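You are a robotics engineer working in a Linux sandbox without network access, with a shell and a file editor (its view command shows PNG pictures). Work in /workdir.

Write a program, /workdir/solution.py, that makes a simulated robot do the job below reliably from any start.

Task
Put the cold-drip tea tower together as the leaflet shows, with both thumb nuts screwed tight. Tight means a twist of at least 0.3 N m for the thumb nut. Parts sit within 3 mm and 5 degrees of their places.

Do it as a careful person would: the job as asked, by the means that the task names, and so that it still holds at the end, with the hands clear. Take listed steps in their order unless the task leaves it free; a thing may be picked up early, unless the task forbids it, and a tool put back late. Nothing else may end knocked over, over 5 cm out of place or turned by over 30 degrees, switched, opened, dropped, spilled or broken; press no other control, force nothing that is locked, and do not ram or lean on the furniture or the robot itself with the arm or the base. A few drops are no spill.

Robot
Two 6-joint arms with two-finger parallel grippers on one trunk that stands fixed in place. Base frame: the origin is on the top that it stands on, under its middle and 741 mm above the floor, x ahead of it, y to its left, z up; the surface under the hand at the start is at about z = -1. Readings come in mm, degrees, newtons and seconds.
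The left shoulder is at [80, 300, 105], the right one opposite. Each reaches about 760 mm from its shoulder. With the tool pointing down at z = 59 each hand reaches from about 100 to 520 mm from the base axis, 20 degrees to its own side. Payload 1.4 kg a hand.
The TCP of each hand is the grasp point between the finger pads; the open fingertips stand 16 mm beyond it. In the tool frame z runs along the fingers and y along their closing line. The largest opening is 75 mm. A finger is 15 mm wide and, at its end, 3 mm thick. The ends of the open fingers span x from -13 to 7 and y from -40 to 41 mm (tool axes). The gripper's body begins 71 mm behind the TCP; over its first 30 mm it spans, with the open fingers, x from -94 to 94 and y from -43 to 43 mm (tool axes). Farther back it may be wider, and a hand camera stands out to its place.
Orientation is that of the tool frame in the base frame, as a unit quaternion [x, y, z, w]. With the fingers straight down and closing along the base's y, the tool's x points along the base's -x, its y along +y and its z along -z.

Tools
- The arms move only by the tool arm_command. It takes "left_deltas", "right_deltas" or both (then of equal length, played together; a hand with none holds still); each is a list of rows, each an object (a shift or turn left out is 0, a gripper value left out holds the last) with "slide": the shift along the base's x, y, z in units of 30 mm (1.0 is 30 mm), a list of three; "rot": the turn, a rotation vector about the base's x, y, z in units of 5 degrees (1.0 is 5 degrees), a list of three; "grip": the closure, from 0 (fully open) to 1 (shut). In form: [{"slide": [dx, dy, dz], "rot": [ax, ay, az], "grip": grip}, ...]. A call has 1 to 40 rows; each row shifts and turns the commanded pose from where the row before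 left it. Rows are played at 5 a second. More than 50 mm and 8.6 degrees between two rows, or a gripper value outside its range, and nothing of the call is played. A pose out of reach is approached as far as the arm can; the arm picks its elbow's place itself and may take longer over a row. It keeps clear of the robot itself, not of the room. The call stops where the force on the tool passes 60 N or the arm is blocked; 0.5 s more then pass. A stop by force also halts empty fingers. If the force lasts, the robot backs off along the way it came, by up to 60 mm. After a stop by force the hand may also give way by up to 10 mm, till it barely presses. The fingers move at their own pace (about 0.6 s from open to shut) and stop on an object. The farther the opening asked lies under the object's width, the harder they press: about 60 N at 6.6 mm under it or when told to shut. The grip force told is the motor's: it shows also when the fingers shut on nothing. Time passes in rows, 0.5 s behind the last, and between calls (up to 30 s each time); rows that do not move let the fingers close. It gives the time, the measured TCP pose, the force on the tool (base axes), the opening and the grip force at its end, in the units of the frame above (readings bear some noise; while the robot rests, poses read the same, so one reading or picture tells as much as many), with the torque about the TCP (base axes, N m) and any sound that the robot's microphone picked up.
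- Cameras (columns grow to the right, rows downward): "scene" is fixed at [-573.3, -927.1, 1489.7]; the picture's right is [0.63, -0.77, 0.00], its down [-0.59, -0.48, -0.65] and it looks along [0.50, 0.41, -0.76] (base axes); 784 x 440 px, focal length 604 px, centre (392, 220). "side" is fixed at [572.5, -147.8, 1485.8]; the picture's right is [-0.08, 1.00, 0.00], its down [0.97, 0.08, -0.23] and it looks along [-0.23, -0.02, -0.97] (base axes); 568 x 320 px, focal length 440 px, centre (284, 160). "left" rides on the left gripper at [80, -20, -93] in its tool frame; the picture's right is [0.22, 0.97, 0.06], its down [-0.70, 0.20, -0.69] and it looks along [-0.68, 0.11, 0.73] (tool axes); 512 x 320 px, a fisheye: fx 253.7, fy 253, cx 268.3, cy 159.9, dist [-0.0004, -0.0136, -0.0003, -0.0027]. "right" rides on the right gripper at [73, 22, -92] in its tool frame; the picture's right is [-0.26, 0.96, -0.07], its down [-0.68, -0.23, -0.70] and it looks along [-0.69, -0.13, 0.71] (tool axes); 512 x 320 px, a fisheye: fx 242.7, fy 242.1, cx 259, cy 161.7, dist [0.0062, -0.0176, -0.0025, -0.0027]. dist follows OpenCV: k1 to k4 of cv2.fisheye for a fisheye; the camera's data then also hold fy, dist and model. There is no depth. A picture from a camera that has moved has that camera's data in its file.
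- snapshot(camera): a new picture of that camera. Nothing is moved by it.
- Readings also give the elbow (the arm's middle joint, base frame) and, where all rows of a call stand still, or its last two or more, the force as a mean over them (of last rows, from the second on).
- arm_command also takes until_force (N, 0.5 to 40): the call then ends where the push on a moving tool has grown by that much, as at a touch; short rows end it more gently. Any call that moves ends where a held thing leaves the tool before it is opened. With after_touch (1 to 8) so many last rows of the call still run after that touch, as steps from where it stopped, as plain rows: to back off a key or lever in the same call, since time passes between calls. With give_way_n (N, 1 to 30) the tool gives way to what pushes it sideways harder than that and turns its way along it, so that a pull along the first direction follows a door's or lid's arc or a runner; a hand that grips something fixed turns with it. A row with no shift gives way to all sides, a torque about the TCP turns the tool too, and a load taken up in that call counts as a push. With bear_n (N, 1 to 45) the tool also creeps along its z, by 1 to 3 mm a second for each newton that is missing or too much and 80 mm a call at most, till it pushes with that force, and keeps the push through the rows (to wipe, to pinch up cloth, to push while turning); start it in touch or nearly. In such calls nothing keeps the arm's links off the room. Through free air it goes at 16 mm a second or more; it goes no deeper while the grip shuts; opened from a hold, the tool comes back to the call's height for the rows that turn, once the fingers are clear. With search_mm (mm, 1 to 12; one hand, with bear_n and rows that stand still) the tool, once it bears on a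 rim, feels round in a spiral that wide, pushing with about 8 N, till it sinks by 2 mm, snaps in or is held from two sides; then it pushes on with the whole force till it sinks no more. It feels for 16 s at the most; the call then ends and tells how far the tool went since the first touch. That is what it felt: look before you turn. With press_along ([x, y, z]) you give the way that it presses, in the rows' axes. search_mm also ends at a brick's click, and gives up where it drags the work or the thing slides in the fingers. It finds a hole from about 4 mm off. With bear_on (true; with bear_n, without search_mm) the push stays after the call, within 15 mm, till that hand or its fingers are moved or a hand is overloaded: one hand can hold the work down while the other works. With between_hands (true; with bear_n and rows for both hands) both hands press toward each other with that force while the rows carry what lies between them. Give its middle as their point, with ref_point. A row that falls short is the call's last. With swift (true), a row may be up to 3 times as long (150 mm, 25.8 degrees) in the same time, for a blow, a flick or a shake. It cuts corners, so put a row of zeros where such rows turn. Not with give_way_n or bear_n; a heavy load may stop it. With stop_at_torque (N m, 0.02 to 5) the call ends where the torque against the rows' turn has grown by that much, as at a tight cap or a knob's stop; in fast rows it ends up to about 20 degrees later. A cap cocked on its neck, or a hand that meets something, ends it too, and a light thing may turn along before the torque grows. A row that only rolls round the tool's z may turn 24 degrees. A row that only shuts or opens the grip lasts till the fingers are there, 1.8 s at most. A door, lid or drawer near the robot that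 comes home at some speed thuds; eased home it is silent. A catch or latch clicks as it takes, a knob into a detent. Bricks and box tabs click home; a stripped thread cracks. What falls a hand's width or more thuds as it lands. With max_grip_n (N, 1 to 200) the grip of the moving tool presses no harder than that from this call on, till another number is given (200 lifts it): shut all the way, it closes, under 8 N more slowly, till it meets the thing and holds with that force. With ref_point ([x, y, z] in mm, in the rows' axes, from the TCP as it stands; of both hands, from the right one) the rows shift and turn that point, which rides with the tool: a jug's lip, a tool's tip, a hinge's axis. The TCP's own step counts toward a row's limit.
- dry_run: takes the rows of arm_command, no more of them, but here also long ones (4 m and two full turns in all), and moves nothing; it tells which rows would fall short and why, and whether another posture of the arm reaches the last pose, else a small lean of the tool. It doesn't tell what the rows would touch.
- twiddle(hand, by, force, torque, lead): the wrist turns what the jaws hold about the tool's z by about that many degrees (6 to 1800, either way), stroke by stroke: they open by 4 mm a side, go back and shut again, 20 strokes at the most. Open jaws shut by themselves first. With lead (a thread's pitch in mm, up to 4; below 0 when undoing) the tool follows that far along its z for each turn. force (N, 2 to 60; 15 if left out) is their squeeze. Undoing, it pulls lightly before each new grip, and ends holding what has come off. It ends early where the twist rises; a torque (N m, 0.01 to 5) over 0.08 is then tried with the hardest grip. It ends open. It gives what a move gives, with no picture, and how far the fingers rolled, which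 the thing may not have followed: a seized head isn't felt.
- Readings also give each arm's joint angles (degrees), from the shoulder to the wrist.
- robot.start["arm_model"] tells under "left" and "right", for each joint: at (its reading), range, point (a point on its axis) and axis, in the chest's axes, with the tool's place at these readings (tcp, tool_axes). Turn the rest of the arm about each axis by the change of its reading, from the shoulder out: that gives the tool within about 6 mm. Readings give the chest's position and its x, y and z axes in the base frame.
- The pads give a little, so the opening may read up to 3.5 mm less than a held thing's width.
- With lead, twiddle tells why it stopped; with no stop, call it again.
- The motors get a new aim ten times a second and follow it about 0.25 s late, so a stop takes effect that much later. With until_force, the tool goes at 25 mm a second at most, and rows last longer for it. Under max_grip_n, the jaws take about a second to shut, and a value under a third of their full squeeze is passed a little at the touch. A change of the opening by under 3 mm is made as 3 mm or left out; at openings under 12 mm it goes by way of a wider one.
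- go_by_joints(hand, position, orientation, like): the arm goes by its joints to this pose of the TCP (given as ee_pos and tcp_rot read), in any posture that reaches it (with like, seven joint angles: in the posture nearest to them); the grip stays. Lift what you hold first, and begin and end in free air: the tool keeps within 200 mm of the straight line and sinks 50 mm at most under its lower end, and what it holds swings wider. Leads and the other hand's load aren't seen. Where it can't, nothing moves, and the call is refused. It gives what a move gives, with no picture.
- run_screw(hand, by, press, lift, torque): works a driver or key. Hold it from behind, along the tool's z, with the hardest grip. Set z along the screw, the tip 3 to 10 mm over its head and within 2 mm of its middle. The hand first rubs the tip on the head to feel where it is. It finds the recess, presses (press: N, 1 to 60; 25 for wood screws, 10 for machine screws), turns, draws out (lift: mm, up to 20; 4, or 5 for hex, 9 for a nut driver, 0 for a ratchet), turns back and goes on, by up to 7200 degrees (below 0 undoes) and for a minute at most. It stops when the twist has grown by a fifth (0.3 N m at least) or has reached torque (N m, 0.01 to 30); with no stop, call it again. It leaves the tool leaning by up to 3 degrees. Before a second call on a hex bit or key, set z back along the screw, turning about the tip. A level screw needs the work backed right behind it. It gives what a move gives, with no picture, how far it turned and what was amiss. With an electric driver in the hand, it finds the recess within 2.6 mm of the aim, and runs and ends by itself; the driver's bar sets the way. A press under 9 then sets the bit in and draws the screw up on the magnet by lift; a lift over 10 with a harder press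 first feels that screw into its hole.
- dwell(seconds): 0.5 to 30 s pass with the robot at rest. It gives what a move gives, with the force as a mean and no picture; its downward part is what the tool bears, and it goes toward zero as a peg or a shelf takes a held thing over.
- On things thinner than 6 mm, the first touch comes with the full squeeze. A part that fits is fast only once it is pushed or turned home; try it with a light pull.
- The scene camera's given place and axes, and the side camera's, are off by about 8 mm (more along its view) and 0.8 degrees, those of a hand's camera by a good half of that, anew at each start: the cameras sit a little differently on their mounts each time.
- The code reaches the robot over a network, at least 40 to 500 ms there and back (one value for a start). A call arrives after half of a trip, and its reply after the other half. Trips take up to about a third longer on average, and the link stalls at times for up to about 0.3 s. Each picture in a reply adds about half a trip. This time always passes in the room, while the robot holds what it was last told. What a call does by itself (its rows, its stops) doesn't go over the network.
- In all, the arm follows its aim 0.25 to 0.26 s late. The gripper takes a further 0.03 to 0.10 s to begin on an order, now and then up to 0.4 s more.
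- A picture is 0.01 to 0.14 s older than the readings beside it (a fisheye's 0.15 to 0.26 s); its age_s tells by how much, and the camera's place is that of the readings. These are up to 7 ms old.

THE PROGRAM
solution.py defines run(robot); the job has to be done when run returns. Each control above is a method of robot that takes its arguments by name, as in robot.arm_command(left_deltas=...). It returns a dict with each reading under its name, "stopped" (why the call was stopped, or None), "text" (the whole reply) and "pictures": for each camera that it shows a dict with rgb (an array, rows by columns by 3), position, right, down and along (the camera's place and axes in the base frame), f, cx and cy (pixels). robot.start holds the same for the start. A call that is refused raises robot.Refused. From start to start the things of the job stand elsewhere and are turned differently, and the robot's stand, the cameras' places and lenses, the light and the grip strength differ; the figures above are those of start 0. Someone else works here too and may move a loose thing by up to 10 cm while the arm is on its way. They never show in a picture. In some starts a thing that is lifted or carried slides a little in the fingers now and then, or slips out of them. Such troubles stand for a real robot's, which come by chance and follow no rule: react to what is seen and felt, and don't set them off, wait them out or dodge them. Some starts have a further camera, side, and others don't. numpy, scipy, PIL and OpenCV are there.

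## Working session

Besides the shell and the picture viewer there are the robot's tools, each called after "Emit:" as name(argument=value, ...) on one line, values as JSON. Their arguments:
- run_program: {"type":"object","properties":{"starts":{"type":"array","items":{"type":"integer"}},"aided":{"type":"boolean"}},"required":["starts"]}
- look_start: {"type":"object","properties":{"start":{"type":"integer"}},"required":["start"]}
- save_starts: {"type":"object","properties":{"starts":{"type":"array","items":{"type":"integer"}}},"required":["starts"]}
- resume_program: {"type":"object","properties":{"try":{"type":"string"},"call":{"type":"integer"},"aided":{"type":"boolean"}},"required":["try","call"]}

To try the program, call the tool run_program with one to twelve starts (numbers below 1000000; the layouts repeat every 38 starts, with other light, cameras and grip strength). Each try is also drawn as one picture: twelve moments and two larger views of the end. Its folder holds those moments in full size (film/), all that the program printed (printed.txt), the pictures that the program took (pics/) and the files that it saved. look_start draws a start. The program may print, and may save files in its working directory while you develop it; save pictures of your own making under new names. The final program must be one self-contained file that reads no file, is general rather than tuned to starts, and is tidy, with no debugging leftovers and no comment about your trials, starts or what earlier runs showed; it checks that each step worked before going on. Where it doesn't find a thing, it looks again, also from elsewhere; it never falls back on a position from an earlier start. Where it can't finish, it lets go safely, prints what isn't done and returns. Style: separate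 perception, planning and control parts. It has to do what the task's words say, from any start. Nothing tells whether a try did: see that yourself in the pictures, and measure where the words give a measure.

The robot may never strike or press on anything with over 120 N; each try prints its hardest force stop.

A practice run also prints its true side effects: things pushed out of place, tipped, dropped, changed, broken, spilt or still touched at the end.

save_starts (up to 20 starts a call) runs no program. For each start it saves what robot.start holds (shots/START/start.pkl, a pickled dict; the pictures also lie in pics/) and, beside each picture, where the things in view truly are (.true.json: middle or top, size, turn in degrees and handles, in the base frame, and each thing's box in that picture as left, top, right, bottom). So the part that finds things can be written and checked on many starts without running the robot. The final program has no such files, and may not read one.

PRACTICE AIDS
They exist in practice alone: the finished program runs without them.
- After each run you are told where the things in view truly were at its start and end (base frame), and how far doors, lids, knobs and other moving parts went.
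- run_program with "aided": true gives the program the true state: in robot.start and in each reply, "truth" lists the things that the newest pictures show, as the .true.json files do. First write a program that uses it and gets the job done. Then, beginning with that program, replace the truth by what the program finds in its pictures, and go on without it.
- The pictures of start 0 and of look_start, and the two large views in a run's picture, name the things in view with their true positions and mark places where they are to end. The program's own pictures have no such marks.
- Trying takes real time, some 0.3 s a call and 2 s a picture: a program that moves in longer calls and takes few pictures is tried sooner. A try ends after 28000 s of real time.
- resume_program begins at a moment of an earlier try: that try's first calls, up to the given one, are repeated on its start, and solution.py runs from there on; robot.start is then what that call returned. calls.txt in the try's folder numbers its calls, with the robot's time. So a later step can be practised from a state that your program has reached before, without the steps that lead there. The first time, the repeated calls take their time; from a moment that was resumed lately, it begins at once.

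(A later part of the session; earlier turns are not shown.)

```bash
cd /workdir && ls && wc -l src/*.py dev/*.py && cat src/a_geometry.py src/b_robot.py
```

```text
dev
pics
runs
shots
solution.py
src
start0
tmp
   126 src/a_geometry.py
   185 src/b_robot.py
   244 src/c_kit.py
   104 src/d_pictures.py
   117 src/e_belief.py
   239 src/f_tracking.py
   152 src/m_paths.py
   124 src/n_plans.py
   160 src/s_control.py
    91 src/t_job.py
    26 dev/aid.py
    58 dev/ba0.py
    12 dev/cam.py
     9 dev/common.py
    25 dev/crops.py
    32 dev/e1.py
    20 dev/e2.py
    10 dev/e3.py
    34 dev/err0.py
     6 dev/err1.py
    12 dev/err2.py
    17 dev/fg0.py
    16 dev/fg1.py
    21 dev/fg2.py
    79 dev/fit0.py
    18 dev/fr0.py
     4 dev/fr1.py
     7 dev/fr2.py
    72 dev/h3.py
    23 dev/harness.py
    57 dev/harness2.py
    34 dev/kin.py
     9 dev/lib.py
    10 dev/mont.py
    13 dev/p1.py
    13 dev/re0.py
    17 dev/t1.py
  2196 total
"""Assembles the cold-drip tea tower with two arms.

Units are mm, radians and newtons.  Poses are 4x4 matrices in the base frame.
The file has these parts: geometry, models (robot and kit), perception,
planning, control, and the job itself.
"""
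import collections
import copy
import functools
import itertools
import time

import cv2
import numpy as np
from scipy import ndimage
from scipy.spatial.transform import Rotation

HANDS = ("left", "right")
DEG = np.pi / 180
EX, EY, EZ = np.eye(3)


class Trouble(Exception):
    """A step could not be done or did not work."""


def other_hand(hand):
    return HANDS[1 - HANDS.index(hand)]


# =============================================================================
# Geometry
# =============================================================================

def norm(v):
    return np.sqrt(np.einsum("...i,...i", v, v))


def unit(v):
    v = np.asarray(v, float)
    return v / (norm(v)[..., None] + 1e-12)


def wrap(angle, period=2 * np.pi):
    return (angle + period / 2) % period - period / 2


def corner_distance(a, b):
    """The signed distance to a corner, from those to its two faces."""
    return np.hypot(np.maximum(a, 0), np.maximum(b, 0)) + np.minimum(np.maximum(a, b), 0)


def turn(vector):
    """Rotation matrices of rotation vectors."""
    v = np.asarray(vector, float)
    angle = norm(v)[..., None, None] + 1e-12
    k = np.zeros(v.shape[:-1] + (3, 3))
    k[..., 2, 1], k[..., 0, 2], k[..., 1, 0] = v[..., 0], v[..., 1], v[..., 2]
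    k = (k - k.swapaxes(-1, -2)) / angle
    return np.eye(3) + np.sin(angle) * k + (1 - np.cos(angle)) * (k @ k)


def turn_about(axis, angle):
    return turn(np.multiply.outer(angle, axis))


def turn_vector(rotation):
    return Rotation.from_matrix(rotation).as_rotvec()


def pose(position=(0, 0, 0), rotation=np.eye(3)):
    position, rotation = np.asarray(position, float), np.asarray(rotation)
    shape = np.broadcast_shapes(position.shape[:-1], rotation.shape[:-2])
    out = np.zeros(shape + (4, 4))
    out[..., :3, :3], out[..., :3, 3], out[..., 3, 3] = rotation, position, 1
    return out


def upright(position, yaw=0.0):
    return pose(position, turn_about(EZ, yaw))


def inverse(frame):
    back = frame[..., :3, :3].swapaxes(-1, -2)
    return pose(-(back @ frame[..., :3, 3:])[..., 0], back)


def apply(frame, points):
    """Maps a point (3) or points (n, 3) by one frame or by a stack of frames."""
    points = np.asarray(points, float)
    if points.ndim == 1:
        return frame[..., :3, :3] @ points + frame[..., :3, 3]
    return points @ frame[..., :3, :3].swapaxes(-1, -2) + frame[..., None, :3, 3]


def shifted(frame, shift):
    return pose(frame[..., :3, 3] + shift, frame[..., :3, :3])


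def nudged(frame, step):
    """The frame shifted by step[:3] and turned by step[3:] about its own origin."""
    return pose(frame[..., :3, 3] + step[..., :3], turn(step[..., 3:]) @ frame[..., :3, :3])


def step_between(start, end):
    """The step for which nudged(start, step) is end."""
    return np.r_[end[:3, 3] - start[:3, 3], turn_vector(end[:3, :3] @ start[:3, :3].T)]


def swung(frame, pivot, vector):
    """The frame turned by a rotation vector about a point."""
    return pose(pivot, turn(vector)) @ shifted(frame, -np.asarray(pivot))


def yaw_of(frame):
    return np.arctan2(frame[1, 0], frame[0, 0])


def lean_of(frame):
    return np.arccos(np.clip(frame[2, 2], -1, 1))


def tool_rotation(heading, tilt, roll=0.0):
    """Fingers pointing down, then tilted up towards a heading; they close level at roll 0."""
    down = np.diag([-1.0, 1.0, -1.0])
    return turn_about(EZ, heading) @ turn_about(-EY, tilt) @ down @ turn_about(EZ, roll)


# =============================================================================
# Model of the robot
# =============================================================================

class Kinematics:
    """Closed-form kinematics of one arm; joints are stacked along the last axis."""

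    SHOULDER = np.array([20.0, 0.0, 105.0])
    UPPER_ARM = np.array([0.0, 0.0, 264.0])
    FOREARM = np.array([245.0, 0.0, 60.0])
    WRIST = np.array([0.0, 0.0, -74.0])
    TOOL = np.array([44.0, 0.0, 166.3])
    FLIP = np.diag([-1.0, 1.0, -1.0])
    LOW = np.array([-146, -86, 4, -87, -80, -116]) * DEG
    HIGH = np.array([146, 116, 172, 87, 80, 116]) * DEG

    def __init__(self, hand):
        self.foot = np.array([60.0, 300.0 if hand == "left" else -300.0, 0.0])

    def frames(self, q):
        """Frames of upper arm, forearm, wrist, hand motor and tool."""
        q = np.moveaxis(np.asarray(q, float), -1, 0)
        swivel = turn_about(EZ, q[0])
        upper = swivel @ turn_about(EY, q[1])
        fore = swivel @ turn_about(EY, q[1] + q[2] - np.pi / 2)
        wrist = swivel @ turn_about(EY, q[1] + q[2] + q[3] - np.pi)
        motor = wrist @ turn_about(-EX, q[4])
        tool = motor @ turn_about(-EZ, q[5]) @ self.FLIP
        shoulder = self.foot + swivel @ self.SHOULDER
        elbow = shoulder + upper @ self.UPPER_ARM
        hinge = elbow + fore @ self.FOREARM
        centre = hinge + wrist @ self.WRIST
        return (pose(shoulder, upper), pose(elbow, fore), pose(hinge, wrist),
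                pose(centre, motor), pose(centre + tool @ self.TOOL, tool))

    def tool(self, q):
        return self.frames(q)[-1]

    def axes(self, q):
        """A point on each joint's axis, the axes, and the links' frames."""
        upper, fore, wrist, motor, tool = frames = self.frames(q)
        zero = 0 * tool[..., :3, 3]
        points = [self.foot + zero] + [f[..., :3, 3] for f in (upper, fore, wrist, motor, motor)]
        axes = [EZ + zero] + 3 * [upper[..., :3, 1]] + [-wrist[..., :3, 0], tool[..., :3, 2]]
        return np.stack(points, -2), np.stack(axes, -2), frames

    def jacobian(self, q):
        points, axes, frames = self.axes(q)
        slide = np.cross(axes, frames[-1][..., None, :3, 3] - points)
        return np.concatenate([slide, axes], -1).swapaxes(-1, -2)

    def solve(self, tool):
        """Joints for tool poses, and their room to the limits (below 0: out of reach)."""
        rotation = tool[..., :3, :3]
        centre = tool[..., :3, 3] - rotation @ self.TOOL - self.foot
        swivel = np.arctan2(centre[..., 1], centre[..., 0])
        m = turn_about(EZ, -swivel) @ rotation @ self.FLIP
        pitch = np.arctan2(m[..., 0, 2], m[..., 2, 2])
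        side = np.arcsin(np.clip(m[..., 1, 2], -1, 1))
        roll = -np.arctan2(m[..., 1, 0], m[..., 1, 1])
        radius = np.hypot(centre[..., 0], centre[..., 1])
        out = radius - self.SHOULDER[0] - self.WRIST[2] * np.sin(pitch)
        up = centre[..., 2] - self.SHOULDER[2] - self.WRIST[2] * np.cos(pitch)
        a, b = norm(self.UPPER_ARM), norm(self.FOREARM)
        cosine = (out ** 2 + up ** 2 - a * a - b * b) / (2 * a * b)
        bend = np.arccos(np.clip(cosine, -1, 1))
        lift = np.arctan2(out, up) - np.arctan2(b * np.sin(bend), a + b * np.cos(bend))
        elbow = bend + np.arctan2(self.FOREARM[2], self.FOREARM[0])
        q = np.stack([swivel, lift, elbow, wrap(pitch + np.pi - lift - elbow), side, roll], -1)
        room = np.minimum(q - self.LOW, self.HIGH - q).min(-1)
        room = np.minimum(room, (bend - 12 * DEG) / 2 - np.maximum(cosine - 1, 0))
        return q, np.minimum(room, (radius - 70) / 200)


class ArmModel(Kinematics):
    """Where tool and camera truly are, given the joints as read and the arm's errors."""

    OFFSET, FLEX, STAND, MOUNT, DRIFT = (slice(i, i + 6) for i in range(0, 30, 6))
    USUAL = np.r_[np.zeros(6), np.array([0, 0.05, 0.05, 0.36, 0.38, 0]) * DEG,
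                  0, 0, 0, 0, -0.95 * DEG, 0, np.zeros(12)]
    SPREAD = np.r_[np.array([0.6, 0.6, 0.7, 2.2, 1.8, 1.8]) * DEG,
                   np.array([0, 0.015, 0.03, 0.06, 0.12, 0]) * DEG,
                   3, 3, 3, np.array([0.15, 0.35, 0.05]) * DEG,
                   6, 3, 6, np.array([0.3, 0.3, 0.2]) * DEG,
                   np.array([0.07, 0.05, 0.05, 0.09, 0.1, 0.1]) * DEG]
    PLAY = np.array([0.12, 0, 0, 0.11, 0.13, 0.03]) * DEG
    MASSES = [(1.47, (0, 0, 130)), (0.98, (122, 0, 54)), (0.47, (54, 0, -60)),
              (0.40, (0, 0, -5)), (0.65, (-35, 0, -95))]

    def __init__(self, hand, start):
        super().__init__(hand)
        self.rest = read_pose(start, hand)
        self.rest_joints = self.solve(self.rest)[0]
        self.rest_load = self.load(self.rest_joints)
        self.bracket = inverse(self.rest) @ camera_pose(start["pictures"][hand])

    def load(self, q):
        """The torques that the arm's own weight puts on its joints, in N m."""
        points, axes, frames = self.axes(q)
        torque = np.zeros(np.shape(q))
        for i, ((mass, centre), frame) in enumerate(zip(self.MASSES, frames)):
            lever = apply(frame, centre)[..., None, :] - points
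            twist = lever[..., 0] * axes[..., 1] - lever[..., 1] * axes[..., 0]
            torque[..., :i + 2] += 0.00981 * mass * twist[..., :i + 2]
        return torque

    def bend(self, load, errors):
        return errors[..., self.OFFSET] + errors[..., self.FLEX] * load + self.PLAY * np.tanh(load / 0.05)

    def stand(self, errors):
        """The arm's own frame, which is set so that the TCP reads about true at rest."""
        tip = self.tool(self.rest_joints + self.bend(self.rest_load, errors))[..., :3, 3]
        return nudged(pose(self.rest[:3, 3]), errors[..., self.STAND]) @ pose(-tip)

    def true_frames(self, q, errors):
        stand = self.stand(errors)
        bent = q + self.bend(self.load(q), errors) + errors[..., self.DRIFT]
        return [stand @ frame for frame in self.frames(bent)]

    def joints_for(self, tool, errors):
        """The joints to be read when the tool truly is at a pose, and their room."""
        bent, room = self.solve(inverse(self.stand(errors)) @ tool)
        q = bent - self.bend(self.load(bent - errors[self.OFFSET]), errors) - errors[self.DRIFT]
        return q, np.minimum(room, self.solve(self.tool(q))[1])

    def mount(self, errors):
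        return nudged(self.bracket, errors[..., self.MOUNT])


def read_pose(reply, hand):
    return pose(reply[hand + "_ee_pos"], Rotation.from_quat(reply[hand + "_tcp_rot"]).as_matrix())


def camera_pose(picture):
    axes = np.array([picture["right"], picture["down"], picture["along"]], float).T
    return pose(picture["position"], Rotation.from_matrix(axes).as_matrix())


def beads(start, end, radius, count):
    """Spheres (x, y, z, r) along a line."""
    return np.c_[np.linspace(start, end, count), np.broadcast_to(radius, count)]


TRUNK_BODY = np.r_[beads((0, 0, 0), (0, 0, 60), 70, 2), beads((0, 0, 120), (0, 0, 760), 38, 17)]
UPPER_ARM_BODY = beads((0, 0, 10), (0, 0, 264), [52, 42, 36, 36, 36, 42, 52], 7)
FOREARM_BODY = beads((20, 0, 50), (245, 0, 60), [48, 36, 33, 33, 33, 33, 36, 44], 8)
WRIST_BODY = np.array([[30, 0, -30, 36], [60, 0, -74, 42.0]])
PALM_BODY = np.r_[beads((-44, 0, -172), (-44, 0, -105), 35, 4),
                  beads((-5, -38, -84), (-5, 38, -84), 15, 5),
                  beads((-44, -32, -86), (-44, 32, -86), 18, 3),
                  beads((-83, -38, -84), (-83, 38, -84), 15, 5)]
FINGER_BODY = np.concatenate([
    beads((6 - r, r, z), (far, r, z), r, 3) for z, r, far in
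    ((15, 1.5, -3), (10, 2, -7), (4, 2.5, -12), (-4, 3.2, -19), (-13, 4.2, -26),
     (-24, 6.5, -34), (-37, 9.5, -43), (-56, 14, -58))])
ROUGH_HAND_BODY = np.array([[0, 0, -10, 50], [-40, 0, -75, 75], [-44, 0, -160, 40], [70, 0, -105, 55.0]])
FINGER_OUTLINE = np.array([[-57.6, 2.7, -43], [-25.2, 0.4, -7], [-5.7, -0.4, 13.6], [3.8, 0.1, 16.4],
                           [6, 2.6, 16.7], [6.3, 7.6, -12.3], [6.1, 25, -53.5], [1.4, 27.1, -61.7]])
PAD = np.array([-2.0, 0.0, 6.0])


def both_fingers(rows, gap):
    """Points or spheres of one finger, repeated for the two fingers at an opening."""
    one, other = rows.copy(), rows.copy()
    one[:, 1], other[:, 1] = rows[:, 1] + gap / 2, -rows[:, 1] - gap / 2
    return np.r_[one, other]


def hand_body(gap, camera):
    """Spheres, in the tool frame, that cover fingers, palm, camera and its stalk."""
    housing = apply(camera, (0, 0, -12))
    return np.r_[both_fingers(FINGER_BODY, gap), PALM_BODY, [[*housing, 24]],
                 beads((-10, 0, -125), housing, 9, 6)]


def moved(frame, spheres):
    centres = apply(frame, spheres[:, :3])
    return np.concatenate([centres, np.broadcast_to(spheres[:, 3:], centres.shape[:-1] + (1,))], -1)


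def arm_body(frames):
    links = UPPER_ARM_BODY, FOREARM_BODY, WRIST_BODY
    return np.concatenate([moved(frame, link) for frame, link in zip(frames, links)], -2)
```

```bash
cd /workdir && cat src/c_kit.py src/d_pictures.py
```

```text
# =============================================================================
# Models of the kit (nominal size; one common scale is measured at each run)
# =============================================================================

WOOD, BRASS, STEEL, MARBLE, GLASS, RING, RUBBER, CREASE = range(8)
SPACING = 2.0


def arc(radius, start=0.0, end=360.0, centre=(0, 0)):
    """Rows of x, y and outward normal along an arc; a radius below 0 makes a hole."""
    count = max(int(abs(radius) * (end - start) * DEG / SPACING), int((end - start) / 18))
    angle = (start + (np.arange(count) + 0.5) / count * (end - start)) * DEG
    out = np.c_[np.cos(angle), np.sin(angle)]
    return np.c_[centre + abs(radius) * out, np.sign(radius) * out]


def line(start, end):
    """Rows of x, y and outward normal along a side that runs anticlockwise."""
    start, end = np.array(start, float), np.array(end, float)
    count = max(2, int(norm(end - start) / SPACING))
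    along = unit(end - start)
    return np.c_[start + np.outer((np.arange(count) + 0.5) / count, end - start),
                 np.tile([along[1], -along[0]], (count, 1))]


def mirrored(*quarter):
    quarter = np.concatenate(quarter)
    return np.concatenate([quarter * [x, y, x, y] for x in (1, -1) for y in (1, -1)])


def box_faces(low, high):
    """Half spaces (normal, offset) of a box."""
    return np.c_[np.r_[np.eye(3), -np.eye(3)], np.r_[high, np.negative(low)]]


class Shape:
    """The edges that a part shows in pictures and the solids with which it hides others.

    The origin is the middle of the part's foot and z is up.
    """

    def __init__(self, radius, height):
        self.radius, self.height = radius, height
        self.edges = np.zeros((0, 14))  # point, tangent, two face normals, stuff, sharp
        self.flanks = np.zeros((0, 7))  # centre, radius, slope (r, z), stuff
        self.drums, self.blocks = [], []
        self.tubes, self.slabs = [], []

    def tube(self, radius, low, high, bore=-99, x=0):
        self.tubes.append((x, bore, radius, low, high))
        return self

    def slab(self, length, width, low, high):
        self.slabs.append((length, width, low, high))
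        return self

    def distance(self, points):
        """How far points are from the tubes and slabs that the part fills."""
        x, y, z = points.T
        parts = [(corner_distance(np.abs(x) - length, np.abs(y) - width), low, high)
                 for length, width, low, high in self.slabs]
        for centre, bore, radius, low, high in self.tubes:
            out = np.hypot(x - centre, y)
            parts.append((np.maximum(out - radius, bore - out), low, high))
        return np.min([corner_distance(side, np.maximum(low - z, z - high)) for side, low, high in parts], 0)

    def body(self):
        """Spheres that stand in for the part while it is carried."""
        points, chosen = self.edges[:, :3], [0]
        apart = norm(points - points[0])
        while apart.max() > 11:
            chosen.append(apart.argmax())
            apart = np.minimum(apart, norm(points - points[chosen[-1]]))
        cores = [beads((x, 0, low + radius), (x, 0, high - radius), radius, 4)
                 for x, _, radius, low, high in self.tubes if high - low > 1.9 * radius]
        return np.concatenate([np.c_[points[chosen], np.full(len(chosen), 1.0)]] + cores)

    def edge(self, contour, z, below, above, stuff, sharp=True):
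        """A level edge between two faces whose normals are given as (outward, up)."""
        one = np.ones((len(contour), 1))
        out = contour[:, 2:]
        rows = np.c_[contour[:, :2], z * one, -out[:, 1], out[:, 0], 0 * one, out * below[0],
                     below[1] * one, out * above[0], above[1] * one, stuff * one, sharp * one]
        self.edges = np.r_[self.edges, rows]
        return self

    def ring(self, radius, z, stuff=RING):
        return self.edge(arc(radius), z, (0, -1), (0, 1), stuff)

    def plate(self, contour, low, high, stuff):
        self.edge(contour, low, (0, -1), (1, 0), stuff)
        return self.edge(contour, high, (1, 0), (0, 1), stuff)

    def mouth(self, radius, z, facing=1, centre=(0, 0)):
        return self.edge(arc(-radius, centre=centre), z, (0, facing), (0, facing), CREASE)

    def flank(self, start, end, stuff, centre=(0, 0)):
        """The side of a cone between two profile points (radius, z)."""
        radius, z = line(start, end).T[:2]
        slope = unit(np.subtract(end, start))
        self.flanks = np.r_[self.flanks, [(*centre, h, r, *slope, stuff) for r, h in zip(radius, z)]]
        return self

    def lathe(self, profile, stuff, sharp=(), centre=(0, 0)):
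        """An opaque turned body; sharp lists the profile points that show as creases."""
        profile = np.array(profile, float)
        normals = unit(np.diff(profile, axis=0))[:, ::-1] * [1, -1]
        for i, (radius, z) in enumerate(profile[1:-1], 1):
            self.edge(arc(radius, centre=centre), z, normals[i - 1], normals[i], stuff, i in sharp)
        for start, end in zip(profile, profile[1:]):
            if end[1] > start[1] and min(start[0], end[0]) > 0:
                self.flank(start, end, stuff, centre)
                self.drums.append((*centre, min(start[0], end[0]), start[1], end[1]))
        return self

    def outline(self, eye):
        """Points, tangents, outward normals and stuffs of the edges turned to the eye."""
        e = self.edges
        sight = unit(eye - e[:, :3])
        a, b = (sight * e[:, 6:9]).sum(1), (sight * e[:, 9:12]).sum(1)
        border, crease = a * b < 0, (a > 0) & (b > 0) & (e[:, 13] > 0)
        level = np.c_[e[:, :6], np.abs(b)[:, None] * e[:, 6:9] + np.abs(a)[:, None] * e[:, 9:12],
                      np.where(border, e[:, 12], CREASE)]
        f = np.r_[self.flanks, self.flanks]
        sight = eye - f[:, :3]
        cosine = (f[:, 3] + f[:, 4] / f[:, 5] * sight[:, 2]) / (norm(sight[:, :2]) + 1e-9)
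        angle = (np.arctan2(sight[:, 1], sight[:, 0])
                 + np.repeat([1, -1], len(self.flanks)) * np.arccos(np.clip(cosine, -1, 1)))
        out = np.c_[np.cos(angle), np.sin(angle), 0 * angle]
        sides = np.c_[f[:, :3] + f[:, 3:4] * out, f[:, 4:5] * out + f[:, 5:6] * EZ,
                      f[:, 5:6] * out - f[:, 4:5] * EZ, f[:, 6]]
        rows = np.r_[level, sides][np.r_[border | crease, np.abs(cosine) < 0.95]]
        return rows[:, :3], rows[:, 3:6], rows[:, 6:9], rows[:, 9].astype(int)

    def hides(self, eye, points, swell):
        """Which points lie behind this part when its solids are swollen by that much."""
        rays = points - eye
        hidden = np.zeros(len(points), bool)
        for faces in self.blocks:
            enter, leave = ray_span(eye, rays, faces + [0, 0, 0, swell])
            hidden |= enter < leave
        for x, y, radius, low, high in self.drums:
            slab = np.array([[0, 0, 1, high + swell], [0, 0, -1, swell - low]])
            enter, leave = ray_span(eye, rays, slab)
            offset, square = eye[:2] - (x, y), norm(rays[:, :2]) ** 2 + 1e-9
            middle = -(rays[:, :2] @ offset) / square
            half = np.sqrt(np.maximum(middle ** 2 - (offset @ offset - (radius + swell) ** 2) / square, 0))
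            hidden |= np.maximum(enter, middle - half) < np.minimum(leave, middle + half)
        return hidden


def ray_span(eye, rays, faces):
    """The shares of each ray at which it enters and leaves a convex body."""
    rate = rays @ faces[:, :3].T + 1e-9
    share = (faces[:, 3] - faces[:, :3] @ eye) / rate
    return np.where(rate < 0, share, 0).max(1).clip(0), np.where(rate > 0, share, 1).min(1).clip(None, 1)


ROD_X, ROD_RADIUS, ROD_TOP = 75.0, 4.0, 238.0
SLAB_TOP, RECESS_FLOOR, POST_TOP = 22.0, 18.0, 118.0
SHELF_THICKNESS, SLEEVE_LENGTH, BEAKER_FOOT = 12.0, 82.0, 16.0


def base_shape():
    shape = Shape(120, ROD_TOP)
    slab = mirrored(line((104.8, 0), (104.8, 50.8)), arc(9, 0, 90, (95.8, 50.8)),
                    line((95.8, 59.8), (0, 59.8)))
    shape.plate(slab, -0.2, SLAB_TOP - 0.15, MARBLE).mouth(30.2, SLAB_TOP - 0.2)
    shape.blocks += [box_faces((-105, -52, 0), (105, 52, SLAB_TOP)),
                     box_faces((-97, -60, 0), (97, 60, SLAB_TOP))]
    post = [(12, SLAB_TOP), (9, SLAB_TOP), (9, POST_TOP), (0, POST_TOP)]
    rod = [(ROD_RADIUS, POST_TOP), (ROD_RADIUS, ROD_TOP - 1.5), (2.8, ROD_TOP), (0, ROD_TOP)]
    for centre in ((-ROD_X, 0), (ROD_X, 0)):
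        shape.lathe(post, BRASS, (1,), centre).lathe(rod, STEEL, (), centre)
        shape.tube(9, 0, POST_TOP, x=centre[0]).tube(ROD_RADIUS, 0, ROD_TOP, x=centre[0])
    return shape.slab(105, 60, 0, SLAB_TOP)


def shelf_shape():
    top = SHELF_THICKNESS - 0.1
    shape = Shape(93, SHELF_THICKNESS)
    shape.plate(mirrored(line((91.8, 0), (91.8, 6.8)), arc(10, 0, 90, (81.8, 6.8)),
                         line((81.8, 16.8), (34, 16.8)), arc(36.7, 29, 90)), 0, top, WOOD)
    for radius, x in ((4.8, -ROD_X), (16.9, 0), (4.8, ROD_X)):
        shape.mouth(radius, top, 1, (x, 0)).mouth(radius, 0.1, -1, (x, 0))
    shape.blocks += [box_faces((-92, -8, 0), (92, 8, top)), box_faces((-83, -17, 0), (83, 17, top))]
    shape.drums += [(x, y, 10, 0, top) for x in (-81.8, 81.8) for y in (-6.8, 6.8)]
    shape.drums.append((0, 0, 36.7, 0, top))
    for x in (-82, -68, -54, -40, 40, 54, 68, 82):
        shape.tube(17 if abs(x) > 80 else 18, 0, top, x=x)
    return shape.tube(36.7, 0, top, bore=17)


def beaker_shape(radius, height):
    foot = [(0, 0), (14.8, 0), (15.6, 3), (15.7, BEAKER_FOOT), (0, BEAKER_FOOT)]
    shape = Shape(radius, height).lathe(foot, BRASS)
    shape.ring(radius - 0.3, BEAKER_FOOT + 3).ring(radius - 1.1, height + 0.1)
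    shape.tube(radius, 0, BEAKER_FOOT + 3).tube(radius, BEAKER_FOOT, height + 1, bore=radius - 2.5)
    return shape.flank((radius, BEAKER_FOOT + 6), (radius, height - 4), GLASS)


def carafe_shape():
    shape = Shape(28.5, 88).ring(20.2, 88.1).ring(27.9, 1.7, GLASS)
    shape.tube(28.5, 0, 57).tube(24, 57, 64).tube(20.5, 64, 89)
    return shape.flank((28.5, 5), (28.5, 48), GLASS).flank((28, 52), (18.7, 70), GLASS)


def press_shape():
    shape = Shape(20.3, 66).lathe([(0, 0), (19.2, 0), (20.2, 1.2), (20.2, 5.3), (0, 5.3)], STEEL, (3,))
    shape.lathe([(2.5, 5.3), (2.5, 50)], STEEL).tube(20.2, 0, 5.3).tube(2.5, 0, 50).tube(7, 50, 66)
    return shape.lathe([(0, 50), (7, 50), (7, 64.7), (5.5, 66.1), (0, 66.1)], WOOD)


def lid_shape():
    shape = Shape(29.5, 31).lathe([(25, 0), (25, 7)], WOOD).tube(29.4, 0, 15).tube(8.5, 15, 31)
    shape.lathe([(0, 7), (29.4, 7), (29.4, 13.7), (28.5, 14.8), (0, 15)], WOOD)
    return shape.lathe([(10, 15), (8.4, 15), (8.5, 29), (7, 30.8), (0, 31)], BRASS, (1,))


def sleeve_shape():
    top = SLEEVE_LENGTH
    shape = Shape(9, top).lathe([(0, 0), (9, 0), (9, top), (0, top)], BRASS)
    return shape.mouth(4.5, top).mouth(4.5, 0, -1).tube(9, 0, top)


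def nut_shape():
    return Shape(14, 23).lathe([(0, 0), (10, 0), (13, 1), (13.9, 2), (13.9, 16), (13, 16.7),
                                (9.5, 20.5), (4.7, 22.4), (0, 23)], BRASS, (4,)).tube(14, 0, 23)


def board_shape():
    outline = mirrored(line((59.8, 0), (59.8, 24.7)), line((59.8, 24.7), (0, 24.7)))
    shape = Shape(65, 28).plate(outline, -0.2, 9.7, WOOD)
    shape.blocks.append(box_faces((-60, -25, 0), (60, 25, 10)))
    return shape.slab(60, 25, 0, 10).slab(55, 5, 0, 28)


SHAPES = {"base": base_shape(), "shelf": shelf_shape(), "board": board_shape(),
          "carafe": carafe_shape(), "short beaker": beaker_shape(25, 66),
          "tall beaker": beaker_shape(29, 94), "press": press_shape(), "lid": lid_shape(),
          "sleeve": sleeve_shape(), "nut": nut_shape()}


# =============================================================================
# Perception: pictures and their edges
# =============================================================================

def sample(image, pixels):
    """Bilinear values of an image at pixels (..., 2)."""
    flat = np.asarray(pixels, np.float32).reshape(-1, 2)
    grid = np.r_[flat, np.zeros((256 - len(flat) % 256, 2), np.float32)].reshape(-1, 256, 2)
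    values = cv2.remap(image, grid, None, cv2.INTER_LINEAR, borderMode=cv2.BORDER_REPLICATE)
    return values.reshape(grid.size // 2, -1)[:len(flat)].reshape(np.shape(pixels)[:-1] + image.shape[2:])


def blur(image, sigma):
    return cv2.GaussianBlur(image, (0, 0), sigma)


class Lens:
    """The fisheye lens of a hand camera."""

    def __init__(self, picture):
        self.focal = np.array([picture["f"], picture["fy"]])
        self.centre = np.array([picture["cx"], picture["cy"]]) - 0.5
        self.dist = np.array(picture["dist"], float)
        self.size = np.array(picture["rgb"].shape[1::-1])

    def bend(self, angle):
        s, k = np.minimum(angle, 1.3) ** 2, self.dist
        return angle * (1 + s * (k[0] + s * (k[1] + s * (k[2] + s * k[3]))))

    def project(self, points):
        side = norm(points[..., :2]) + 1e-9
        stretch = self.bend(np.arctan2(side, points[..., 2])) / side
        return self.centre + self.focal * points[..., :2] * stretch[..., None]

    def rays(self, pixels):
        flat = (pixels - self.centre) / self.focal
        angles = np.linspace(0, 1.6, 400)
        angle = np.interp(norm(flat), self.bend(angles), angles)[..., None]
        return np.concatenate([unit(flat) * np.sin(angle), np.cos(angle)], -1)

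    def shows(self, pixels, margin=4):
        inside = ((pixels >= margin) & (pixels <= self.size - 1 - margin)).all(-1)
        return inside & (norm((pixels - self.centre) / self.focal) < 1.02 - margin / 250)


class Picture:
    """A picture as lightness, redness and yellowness, with ways to find edges in it."""

    GAMMA = 2.2
    MIX = np.array([[0.35, 0.45, 0.2], [1.8, -1.8, 0], [0.55, 0.55, -1.1]], np.float32)

    def __init__(self, rgb):
        self.rgb = rgb
        self.light = blur((rgb / np.float32(255)) ** self.GAMMA, 0.6)
        self.colour = self.colour_of(self.light)
        smooth = blur(self.colour, 0.7)
        dx, dy = (cv2.Sobel(smooth, -1, i, 1 - i, scale=1 / 8) for i in (1, 0))
        xx, yy, xy = (dx * dx).sum(2), (dy * dy).sum(2), (dx * dy).sum(2)
        self.grain = max(float(np.sqrt(np.percentile((xx + yy)[:, 60:-60], 35))), 0.003)
        self.lines = np.dstack([xx - yy, 2 * xy]) / (xx + yy + (2.5 * self.grain + 0.012) ** 2)[..., None]
        self.smoothed = {}

    def smooth_lines(self, width):
        """The field of edge directions (as doubled angles), blurred over some pixels."""
        if width not in self.smoothed:
            self.smoothed[width] = blur(self.lines, width)
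        return self.smoothed[width]

    def colour_of(self, light):
        return np.log(light ** (1 / self.GAMMA) + 0.16) @ self.MIX.T

    def find_edges(self, pixels, normals, stuffs, reach):
        """Offsets along the normals to the likeliest edges nearby, and how clear these are.

        Edges are chosen by their colour contrast and placed in linear light,
        where blur does not shift them.
        """
        steps = np.arange(-np.ceil(reach) - 4, np.ceil(reach) + 4.1, 0.5)
        across = normals[:, ::-1] * [1, -1]
        spots = pixels[:, None] + steps[:, None] * normals[:, None]
        light = sum(sample(self.light, spots + k * across[:, None]) for k in (-1.3, 0, 1.3)) / 3
        thin = (stuffs == RING)[:, None]

        def response(profile):
            bulge = profile[:, 4:-4] - (profile[:, 8:] + profile[:, :-8]) / 2
            return np.where(thin[..., None], bulge, (profile[:, 6:-2] - profile[:, 2:-6]) / 2)

        steps, rows = steps[4:-4], np.arange(len(pixels))[:, None]
        change = response(self.colour_of(light))
        strength = np.where(thin, 0.6 * np.maximum(change[..., 1] + change[..., 2], 0), norm(change))
        merit = (np.sqrt(strength) * np.exp(-0.7 * (steps / reach) ** 2)
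                 * (strength == ndimage.maximum_filter1d(strength, 3)))
        best = merit[:, 3:-3].argmax(1)[:, None] + 3
        height = (strength * (merit > 0))[rows, best][:, 0]
        wanted = np.where(thin, [0, 1, 1], change[rows, best][:, 0]) @ self.MIX
        level = light[rows, best + 4][:, 0] + 0.005
        signal = (response(light) * (wanted / level)[:, None]).sum(2)
        best = best + signal[rows, best + np.arange(-2, 3)].argmax(1)[:, None] - 2
        left, middle, right = signal[rows, best + np.arange(-1, 2)].T
        fine = 0.25 * (left - right) / np.minimum(left - 2 * middle + right, -1e-9)
        clear = height ** 3 / (height ** 3 + (2.5 * self.grain + 0.006) ** 3)
        return steps[best[:, 0]] + np.clip(fine, -0.3, 0.3), clear * np.where(np.abs(fine) < 0.3, 1, 0.3)
```

```bash
cd /workdir && cat src/e_belief.py src/f_tracking.py
```

```text
# =============================================================================
# Perception: one joint estimate of the arms' errors and the parts' poses
# =============================================================================

TABLE = "table"


class Part:
    """A part of the kit.  It rides on its carrier: the table, a hand or the base."""

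    def __init__(self, kind, slot):
        self.kind, self.shape, self.slot = kind, SHAPES[kind], slot
        self.carrier, self.local = TABLE, pose()


def on_table(shift, yaw=0.0):
    """The spread of a pose that can only slide and spin."""
    return np.array([shift, shift, 0.05, 0.02 * DEG, 0.02 * DEG, yaw])


class Belief:
    """A Gaussian over the errors of both arms, the kit's scale, the table's height and the parts."""

    ARMS = {"left": slice(0, 30), "right": slice(30, 60)}
    SCALE, LEVEL = 60, 61

    def __init__(self, start):
        self.models = {hand: ArmModel(hand, start) for hand in HANDS}
        self.state = np.r_[ArmModel.USUAL, ArmModel.USUAL, 1.0, -3.0]
        self.covariance = np.diag(np.r_[ArmModel.SPREAD, ArmModel.SPREAD, 0.05, 7.0] ** 2)
        self.parts = []

    def variant(self, state, covariance=None):
        """This belief with another state; a stack of states gives stacks of poses."""
        other = copy.copy(self)
        other.state = state
        other.covariance = self.covariance if covariance is None else covariance
        return other

    def adopt(self, other):
        self.state, self.covariance = other.state, other.covariance

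    @property
    def scale(self):
        return self.state[..., self.SCALE]

    @property
    def level(self):
        return self.state[..., self.LEVEL]

    def errors(self, hand):
        return self.state[..., self.ARMS[hand]]

    def links(self, hand, q):
        return self.models[hand].true_frames(q, self.errors(hand))

    def tool(self, hand, q):
        return self.links(hand, q)[-1]

    def mount(self, hand):
        return self.models[hand].mount(self.errors(hand))

    def joints_for(self, hand, tool):
        return self.models[hand].joints_for(tool, self.errors(hand))

    def local(self, part):
        return nudged(part.local, self.state[..., part.slot])

    def carrier_frame(self, carrier, joints):
        if carrier == TABLE:
            return pose(np.multiply.outer(self.level, EZ))
        return self.tool(carrier, joints[carrier]) if carrier in HANDS else self.frame(carrier, joints)

    def frame(self, part, joints=None):
        """A part's pose; one that is in a hand needs the arms' joints."""
        return self.carrier_frame(part.carrier, joints) @ self.local(part)

    def of_kind(self, kind):
        return [part for part in self.parts if part.kind == kind]

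    def add(self, kind, frame, spread):
        part = Part(kind, slice(len(self.state), len(self.state) + 6))
        self.state, self.covariance = np.pad(self.state, (0, 6)), np.pad(self.covariance, (0, 6))
        self.parts.append(part)
        self.put(part, TABLE, frame, spread)
        return part

    def remove(self, part):
        keep = np.delete(np.arange(len(self.state)), part.slot)
        self.state, self.covariance = self.state[keep], self.covariance[np.ix_(keep, keep)]
        self.parts.remove(part)
        for i, other in enumerate(self.parts):
            other.slot = slice(self.LEVEL + 1 + 6 * i, self.LEVEL + 7 + 6 * i)

    def put(self, part, carrier, frame, spread, joints=None):
        """Starts anew with a part's pose."""
        part.carrier, part.local = carrier, inverse(self.carrier_frame(carrier, joints)) @ frame
        self.state[part.slot] = self.covariance[part.slot] = self.covariance[:, part.slot] = 0
        self.loosen(part, spread)

    def loosen(self, part, spread, pivot=None):
        """Allows for a part having shifted, and turned about its foot or a point of its carrier."""
        root = np.diag(spread)
        if pivot is not None:
            root[:3, 3:] = np.cross(root[3:, 3:], self.local(part)[:3, 3] - pivot).T
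        self.covariance[part.slot, part.slot] += root @ root.T

    def arm_moved(self, hand, travel):
        """The error that the arm's model leaves unexplained changes with its posture."""
        drift = np.arange(len(self.state))[self.ARMS[hand]][ArmModel.DRIFT]
        kept = np.exp(-(travel + 20) / 70)
        self.state[drift] *= kept
        self.covariance[drift] *= kept
        self.covariance[:, drift] *= kept
        self.covariance[drift, drift] += (1 - kept ** 2) * ArmModel.SPREAD[ArmModel.DRIFT] ** 2


# =============================================================================
# Perception: fitting the belief to the edges in a picture
# =============================================================================

FINGERS = "fingers"
Edges = collections.namedtuple("Edges", "points tangents outward stuffs")


class Match(collections.namedtuple("Match", "share length")):
    """Which share of a thing's edges was found, and how many pixels of them were in view."""

    @property
    def seen(self):
        return self.length > 25 and self.share > 0.5

    @property
    def missed(self):
        return self.length > 50 and self.share < 0.35


def polyline(corners):
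    """Evenly spaced points on a line of corners, with their tangents."""
    rows = []
    for a, b in zip(corners, corners[1:]):
        count = max(int(norm(b - a) / SPACING), 1)
        rows += [(*(a + (i + 0.5) / count * (b - a)), *unit(b - a)) for i in range(count)]
    return np.split(np.array(rows), 2, axis=1)


class View:
    """A hand camera's picture together with the arms' joints and openings at that moment."""

    def __init__(self, hand, shot, joints, gaps):
        self.hand, self.joints, self.gaps = hand, joints, gaps
        self.lens, self.picture = Lens(shot), Picture(shot["rgb"])
        self.matches = {}

    def match(self, thing):
        return self.matches.get(thing, Match(0, 0))

    def camera(self, belief):
        return belief.tool(self.hand, self.joints[self.hand]) @ belief.mount(self.hand)

    def poses(self, belief, things):
        """The poses of things in the camera's frame, each with its scale."""
        back, tool = inverse(self.camera(belief)), inverse(belief.mount(self.hand))

        def relative(thing):
            if thing == FINGERS:
                return tool, 1 + 0 * belief.scale
            if thing.carrier == self.hand:
                return tool @ belief.local(thing), belief.scale
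            return back @ belief.frame(thing, self.joints), belief.scale

        return {thing: relative(thing) for thing in things}

    def open_pixels(self, belief):
        """The mask of what the hand's own fingers and palm leave uncovered."""
        mask = np.ones(self.picture.rgb.shape[:2], np.uint8)
        gap, back = self.gaps[self.hand], inverse(belief.mount(self.hand))
        finger = polyline(np.r_[FINGER_OUTLINE, [[1, 28, -76], [-75, 3, -62]], FINGER_OUTLINE[:1]])[0]
        side = max(gap / 2 + 28, 46)
        palm = polyline(np.array([[3, -side, -62], [3, side, -62], [3, side, -160], [3, -side, -160],
                                  [3, -side, -62]]))[0]
        for outline in np.split(both_fingers(finger, gap), 2) + [palm]:
            cv2.fillPoly(mask, [np.int32(self.lens.project(apply(back, outline)).round())], 0)
        return cv2.erode(mask, cv2.getStructuringElement(cv2.MORPH_ELLIPSE, (7, 7)))

    def unblocked(self, belief, points):
        """Which points, given in the camera's frame, are in view and not behind the robot."""
        other = other_hand(self.hand)
        links = belief.links(other, self.joints[other])
        spheres = np.r_[TRUNK_BODY, arm_body(belief.links(self.hand, self.joints[self.hand]))[:13],
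                        arm_body(links), moved(links[-1], hand_body(self.gaps[other], belief.mount(other)))]
        spheres = moved(inverse(self.camera(belief)), spheres) + [0, 0, 0, 2]
        pixels = self.lens.project(points)
        free = self.lens.shows(pixels) & (sample(self.open_pixels(belief), pixels) > 0)
        along = unit(points[free]) @ spheres[:, :3].T
        crossed = (norm(spheres[:, :3]) ** 2 - along ** 2 < spheres[:, 3] ** 2) & (along > 0)
        free[free] = ~(crossed & (along < norm(points[free])[:, None] + spheres[:, 3] / 2)).any(1)
        return free

    def finger_edges(self):
        points, tangents = polyline(FINGER_OUTLINE[:-1])
        points, tangents = both_fingers(points, self.gaps[self.hand]), both_fingers(tangents, 0)
        return Edges(points, tangents, 0 * tangents, np.full(len(points), RUBBER))

    def edges(self, belief, things):
        """The edges of these things that should show in the picture."""
        if things == [FINGERS]:
            return {FINGERS: self.finger_edges()}
        poses = self.poses(belief, belief.parts)
        backs = {part: inverse(frame) / scale for part, (frame, scale) in poses.items()}
        outlines = [Edges(*part.shape.outline(backs[part][:3, 3])) for part in things]
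        owner = np.repeat(np.arange(len(things)), [len(edges.points) for edges in outlines])
        points = np.concatenate([apply(poses[part][0], edges.points * belief.scale)
                                 for part, edges in zip(things, outlines)])
        shown = self.unblocked(belief, points)
        for part, back in backs.items():
            own = owner == (things.index(part) if part in things else -1)
            for chosen, swell in ((shown & own, -0.4), (shown & ~own, 0.5)):
                if chosen.any():
                    shown[chosen] = ~part.shape.hides(back[:3, 3], apply(back, points[chosen]), swell)
        return {part: Edges(*(column[shown[owner == i]] for column in edges))
                for i, (part, edges) in enumerate(zip(things, outlines)) if shown[owner == i].sum() > 5}


class Trace:
    """A thing's edges in a picture, and how they move with its pose and scale."""

    def __init__(self, lens, frame, scale, edges):
        arms = edges.points @ frame[:3, :3].T
        points = frame[:3, 3] + scale * arms
        self.stuffs, self.pixels = edges.stuffs, lens.project(points)
        rate = (lens.project(points[:, None] + 0.01 * np.eye(3)) - self.pixels[:, None]).swapaxes(1, 2) * 100
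        self.rates = np.concatenate([rate, np.cross(scale * arms[:, None], rate), rate @ arms[..., None]], 2)
        along = (rate @ (edges.tangents @ frame[:3, :3].T)[..., None])[..., 0]
        self.normals = unit(along)[:, ::-1] * [1, -1]
        out = (rate @ (edges.outward @ frame[:3, :3].T)[..., None])[..., 0]
        self.normals *= np.where((self.normals * out).sum(1) < 0, -1, 1)[:, None]
        self.weights = np.minimum(norm(along), 1.5) * np.where(self.stuffs == GLASS, 0.25, 1)
        x, y = self.normals.T
        self.lines = np.c_[x * x - y * y, 2 * x * y]

    def measure(self, picture, reach):
        self.offsets, clear = picture.find_edges(self.pixels, self.normals, self.stuffs, reach)
        lines = sample(picture.smooth_lines(1), self.pixels + self.offsets[:, None] * self.normals)
        self.clear = clear * np.clip(2 * (unit(lines) * self.lines).sum(1) - 0.4, 0, 1)
        self.across = (self.normals[..., None] * self.rates).sum(1)
        return self

    def match(self):
        found = self.weights * self.clear * (np.abs(self.offsets) < 1.2)
        return Match(found.sum() / self.weights.sum(), SPACING * self.weights.sum())

    def evidence(self, step, reach):
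        """Normal equations for pose and scale, allowing for a common shift and swell of the edges."""
        weights = self.weights * self.clear / (1 + ((self.offsets - self.across @ step) * 3 / reach) ** 2)
        rows = np.c_[self.across, self.offsets, self.normals, self.stuffs != CREASE]
        square = rows.T @ (rows * weights[:, None])
        bias = square[8:, 8:] + np.diag(np.array([0.12, 0.12, 0.2]) ** -2)
        square = square[:8, :8] - square[:8, 8:] @ np.linalg.solve(bias, square[8:, :8])
        return square[:7, :7], square[:7, 7]


def pose_rates(view, belief, things):
    """How each thing's pose in the camera's frame, and its scale, change with the state."""
    tiny = 1e-6
    many = belief.variant(belief.state + tiny * np.eye(len(belief.state) + 1)[:, 1:])
    rates = {}
    for thing, (frames, scales) in view.poses(many, things).items():
        spin = frames[1:, :3, :3] @ frames[0, :3, :3].T
        rates[thing] = np.c_[frames[1:, :3, 3] - frames[0, :3, 3], spin[:, [2, 0, 1], [1, 2, 0]],
                             scales[1:] - scales[0]].T / tiny
    return rates


def traces_of(view, belief, edges):
    return {thing: Trace(view.lens, *placed, edges[thing])
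            for thing, placed in view.poses(belief, edges).items()}


def coarse_search(view, belief, edges, rng):
    """The belief's variant that lays the edges best on the picture's lines, by random search."""
    traces, rates = traces_of(view, belief, edges), pose_rates(view, belief, edges)
    pixels, lines, weights = (np.concatenate([getattr(trace, name) for trace in traces.values()])
                              for name in ("pixels", "lines", "weights"))
    chosen = np.searchsorted(np.cumsum(weights), (np.arange(200) + 0.5) / 200 * weights.sum())
    pixels, lines = pixels[chosen], lines[chosen].astype(np.float32)
    motion = np.concatenate([traces[thing].rates @ rates[thing] for thing in traces])[chosen].reshape(400, -1)
    power, modes = np.linalg.eigh(motion @ belief.covariance @ motion.T)
    wide = power > 200 * 0.7 ** 2
    if power[-1] < 200 * 1.2 ** 2:
        return belief
    root, modes = np.sqrt(power[wide]), modes[:, wide]
    sweep, best = root / np.sqrt(200), np.zeros((1, len(root)))
    radius, count = 1.2 * sweep[-1], int(np.clip(200 * sweep[-1], 500, 4000))
    while radius > 0.5:
        tries = best[rng.integers(len(best), size=count)]
        tries = np.r_[best, tries + rng.normal(size=tries.shape) * np.minimum(radius / sweep, 1.2)]
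        spots = pixels + ((tries * root) @ modes.T).reshape(-1, 200, 2)
        width = int(np.clip(round(radius * 0.7), 1, 4))
        agree = (sample(view.picture.smooth_lines(width), spots) * lines).sum(2)
        merit = (agree * view.lens.shows(spots, 1)).mean(1) * (0.6 + 0.4 * width) - 0.004 * norm(tries) ** 2
        best, radius, count = tries[np.argsort(-merit)[:25]], radius * 0.65, max(count * 2 // 3, 500)
    return belief.variant(belief.state + belief.covariance @ motion.T @ modes @ (best[0] / root))


def refine(view, prior, guess, things):
    """Iterated Kalman update from a nearby guess; gives the new belief and each thing's match."""
    edges = view.edges(guess, things)
    if not edges:
        return prior, {}
    size = len(prior.state)
    for reach in (4, 2.6, 1.7):
        traces = {thing: trace.measure(view.picture, reach)
                  for thing, trace in traces_of(view, guess, edges).items()}
        rates, state = pose_rates(view, guess, edges), guess.state
        for _ in range(3):
            square, pull = np.zeros((size, size)), np.zeros(size)
            for thing, rate in rates.items():
                own_square, own_pull = traces[thing].evidence(rate @ (state - guess.state), reach)
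                square, pull = square + rate.T @ own_square @ rate, pull + rate.T @ own_pull
            covariance = np.linalg.solve(np.eye(size) + prior.covariance @ square, prior.covariance)
            state = prior.state + covariance @ (pull + square @ (guess.state - prior.state))
        guess = prior.variant(state, (covariance + covariance.T) / 2)
    return guess, {thing: trace.measure(view.picture, 2).match()
                   for thing, trace in traces_of(view, guess, edges).items()}


class Tracker:
    """Keeps the belief in step with the pictures."""

    def __init__(self, belief):
        self.belief, self.rng = belief, np.random.default_rng(0)

    def fit(self, view, things):
        """Fits things together, and learns from those that are seen."""
        edges = view.edges(self.belief, things) if things else {}
        if not edges:
            return
        guess = coarse_search(view, self.belief, edges, self.rng)
        guess, matches = refine(view, self.belief, guess, things)
        view.matches.update(matches)
        seen = [thing for thing, match in matches.items() if match.seen]
        if seen and len(seen) < len(matches):
            guess, matches = refine(view, self.belief, guess, seen)
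            view.matches.update(matches)
        if seen:
            self.belief.adopt(guess)

    def update(self, view, unsure=()):
        """Fits the settled parts first, then each held or unsure part on its own."""
        single = [part for part in self.belief.parts if part.carrier in HANDS or part in unsure]
        self.fit(view, [part for part in self.belief.parts if part not in single])
        for part in single:
            self.fit(view, [part])
```

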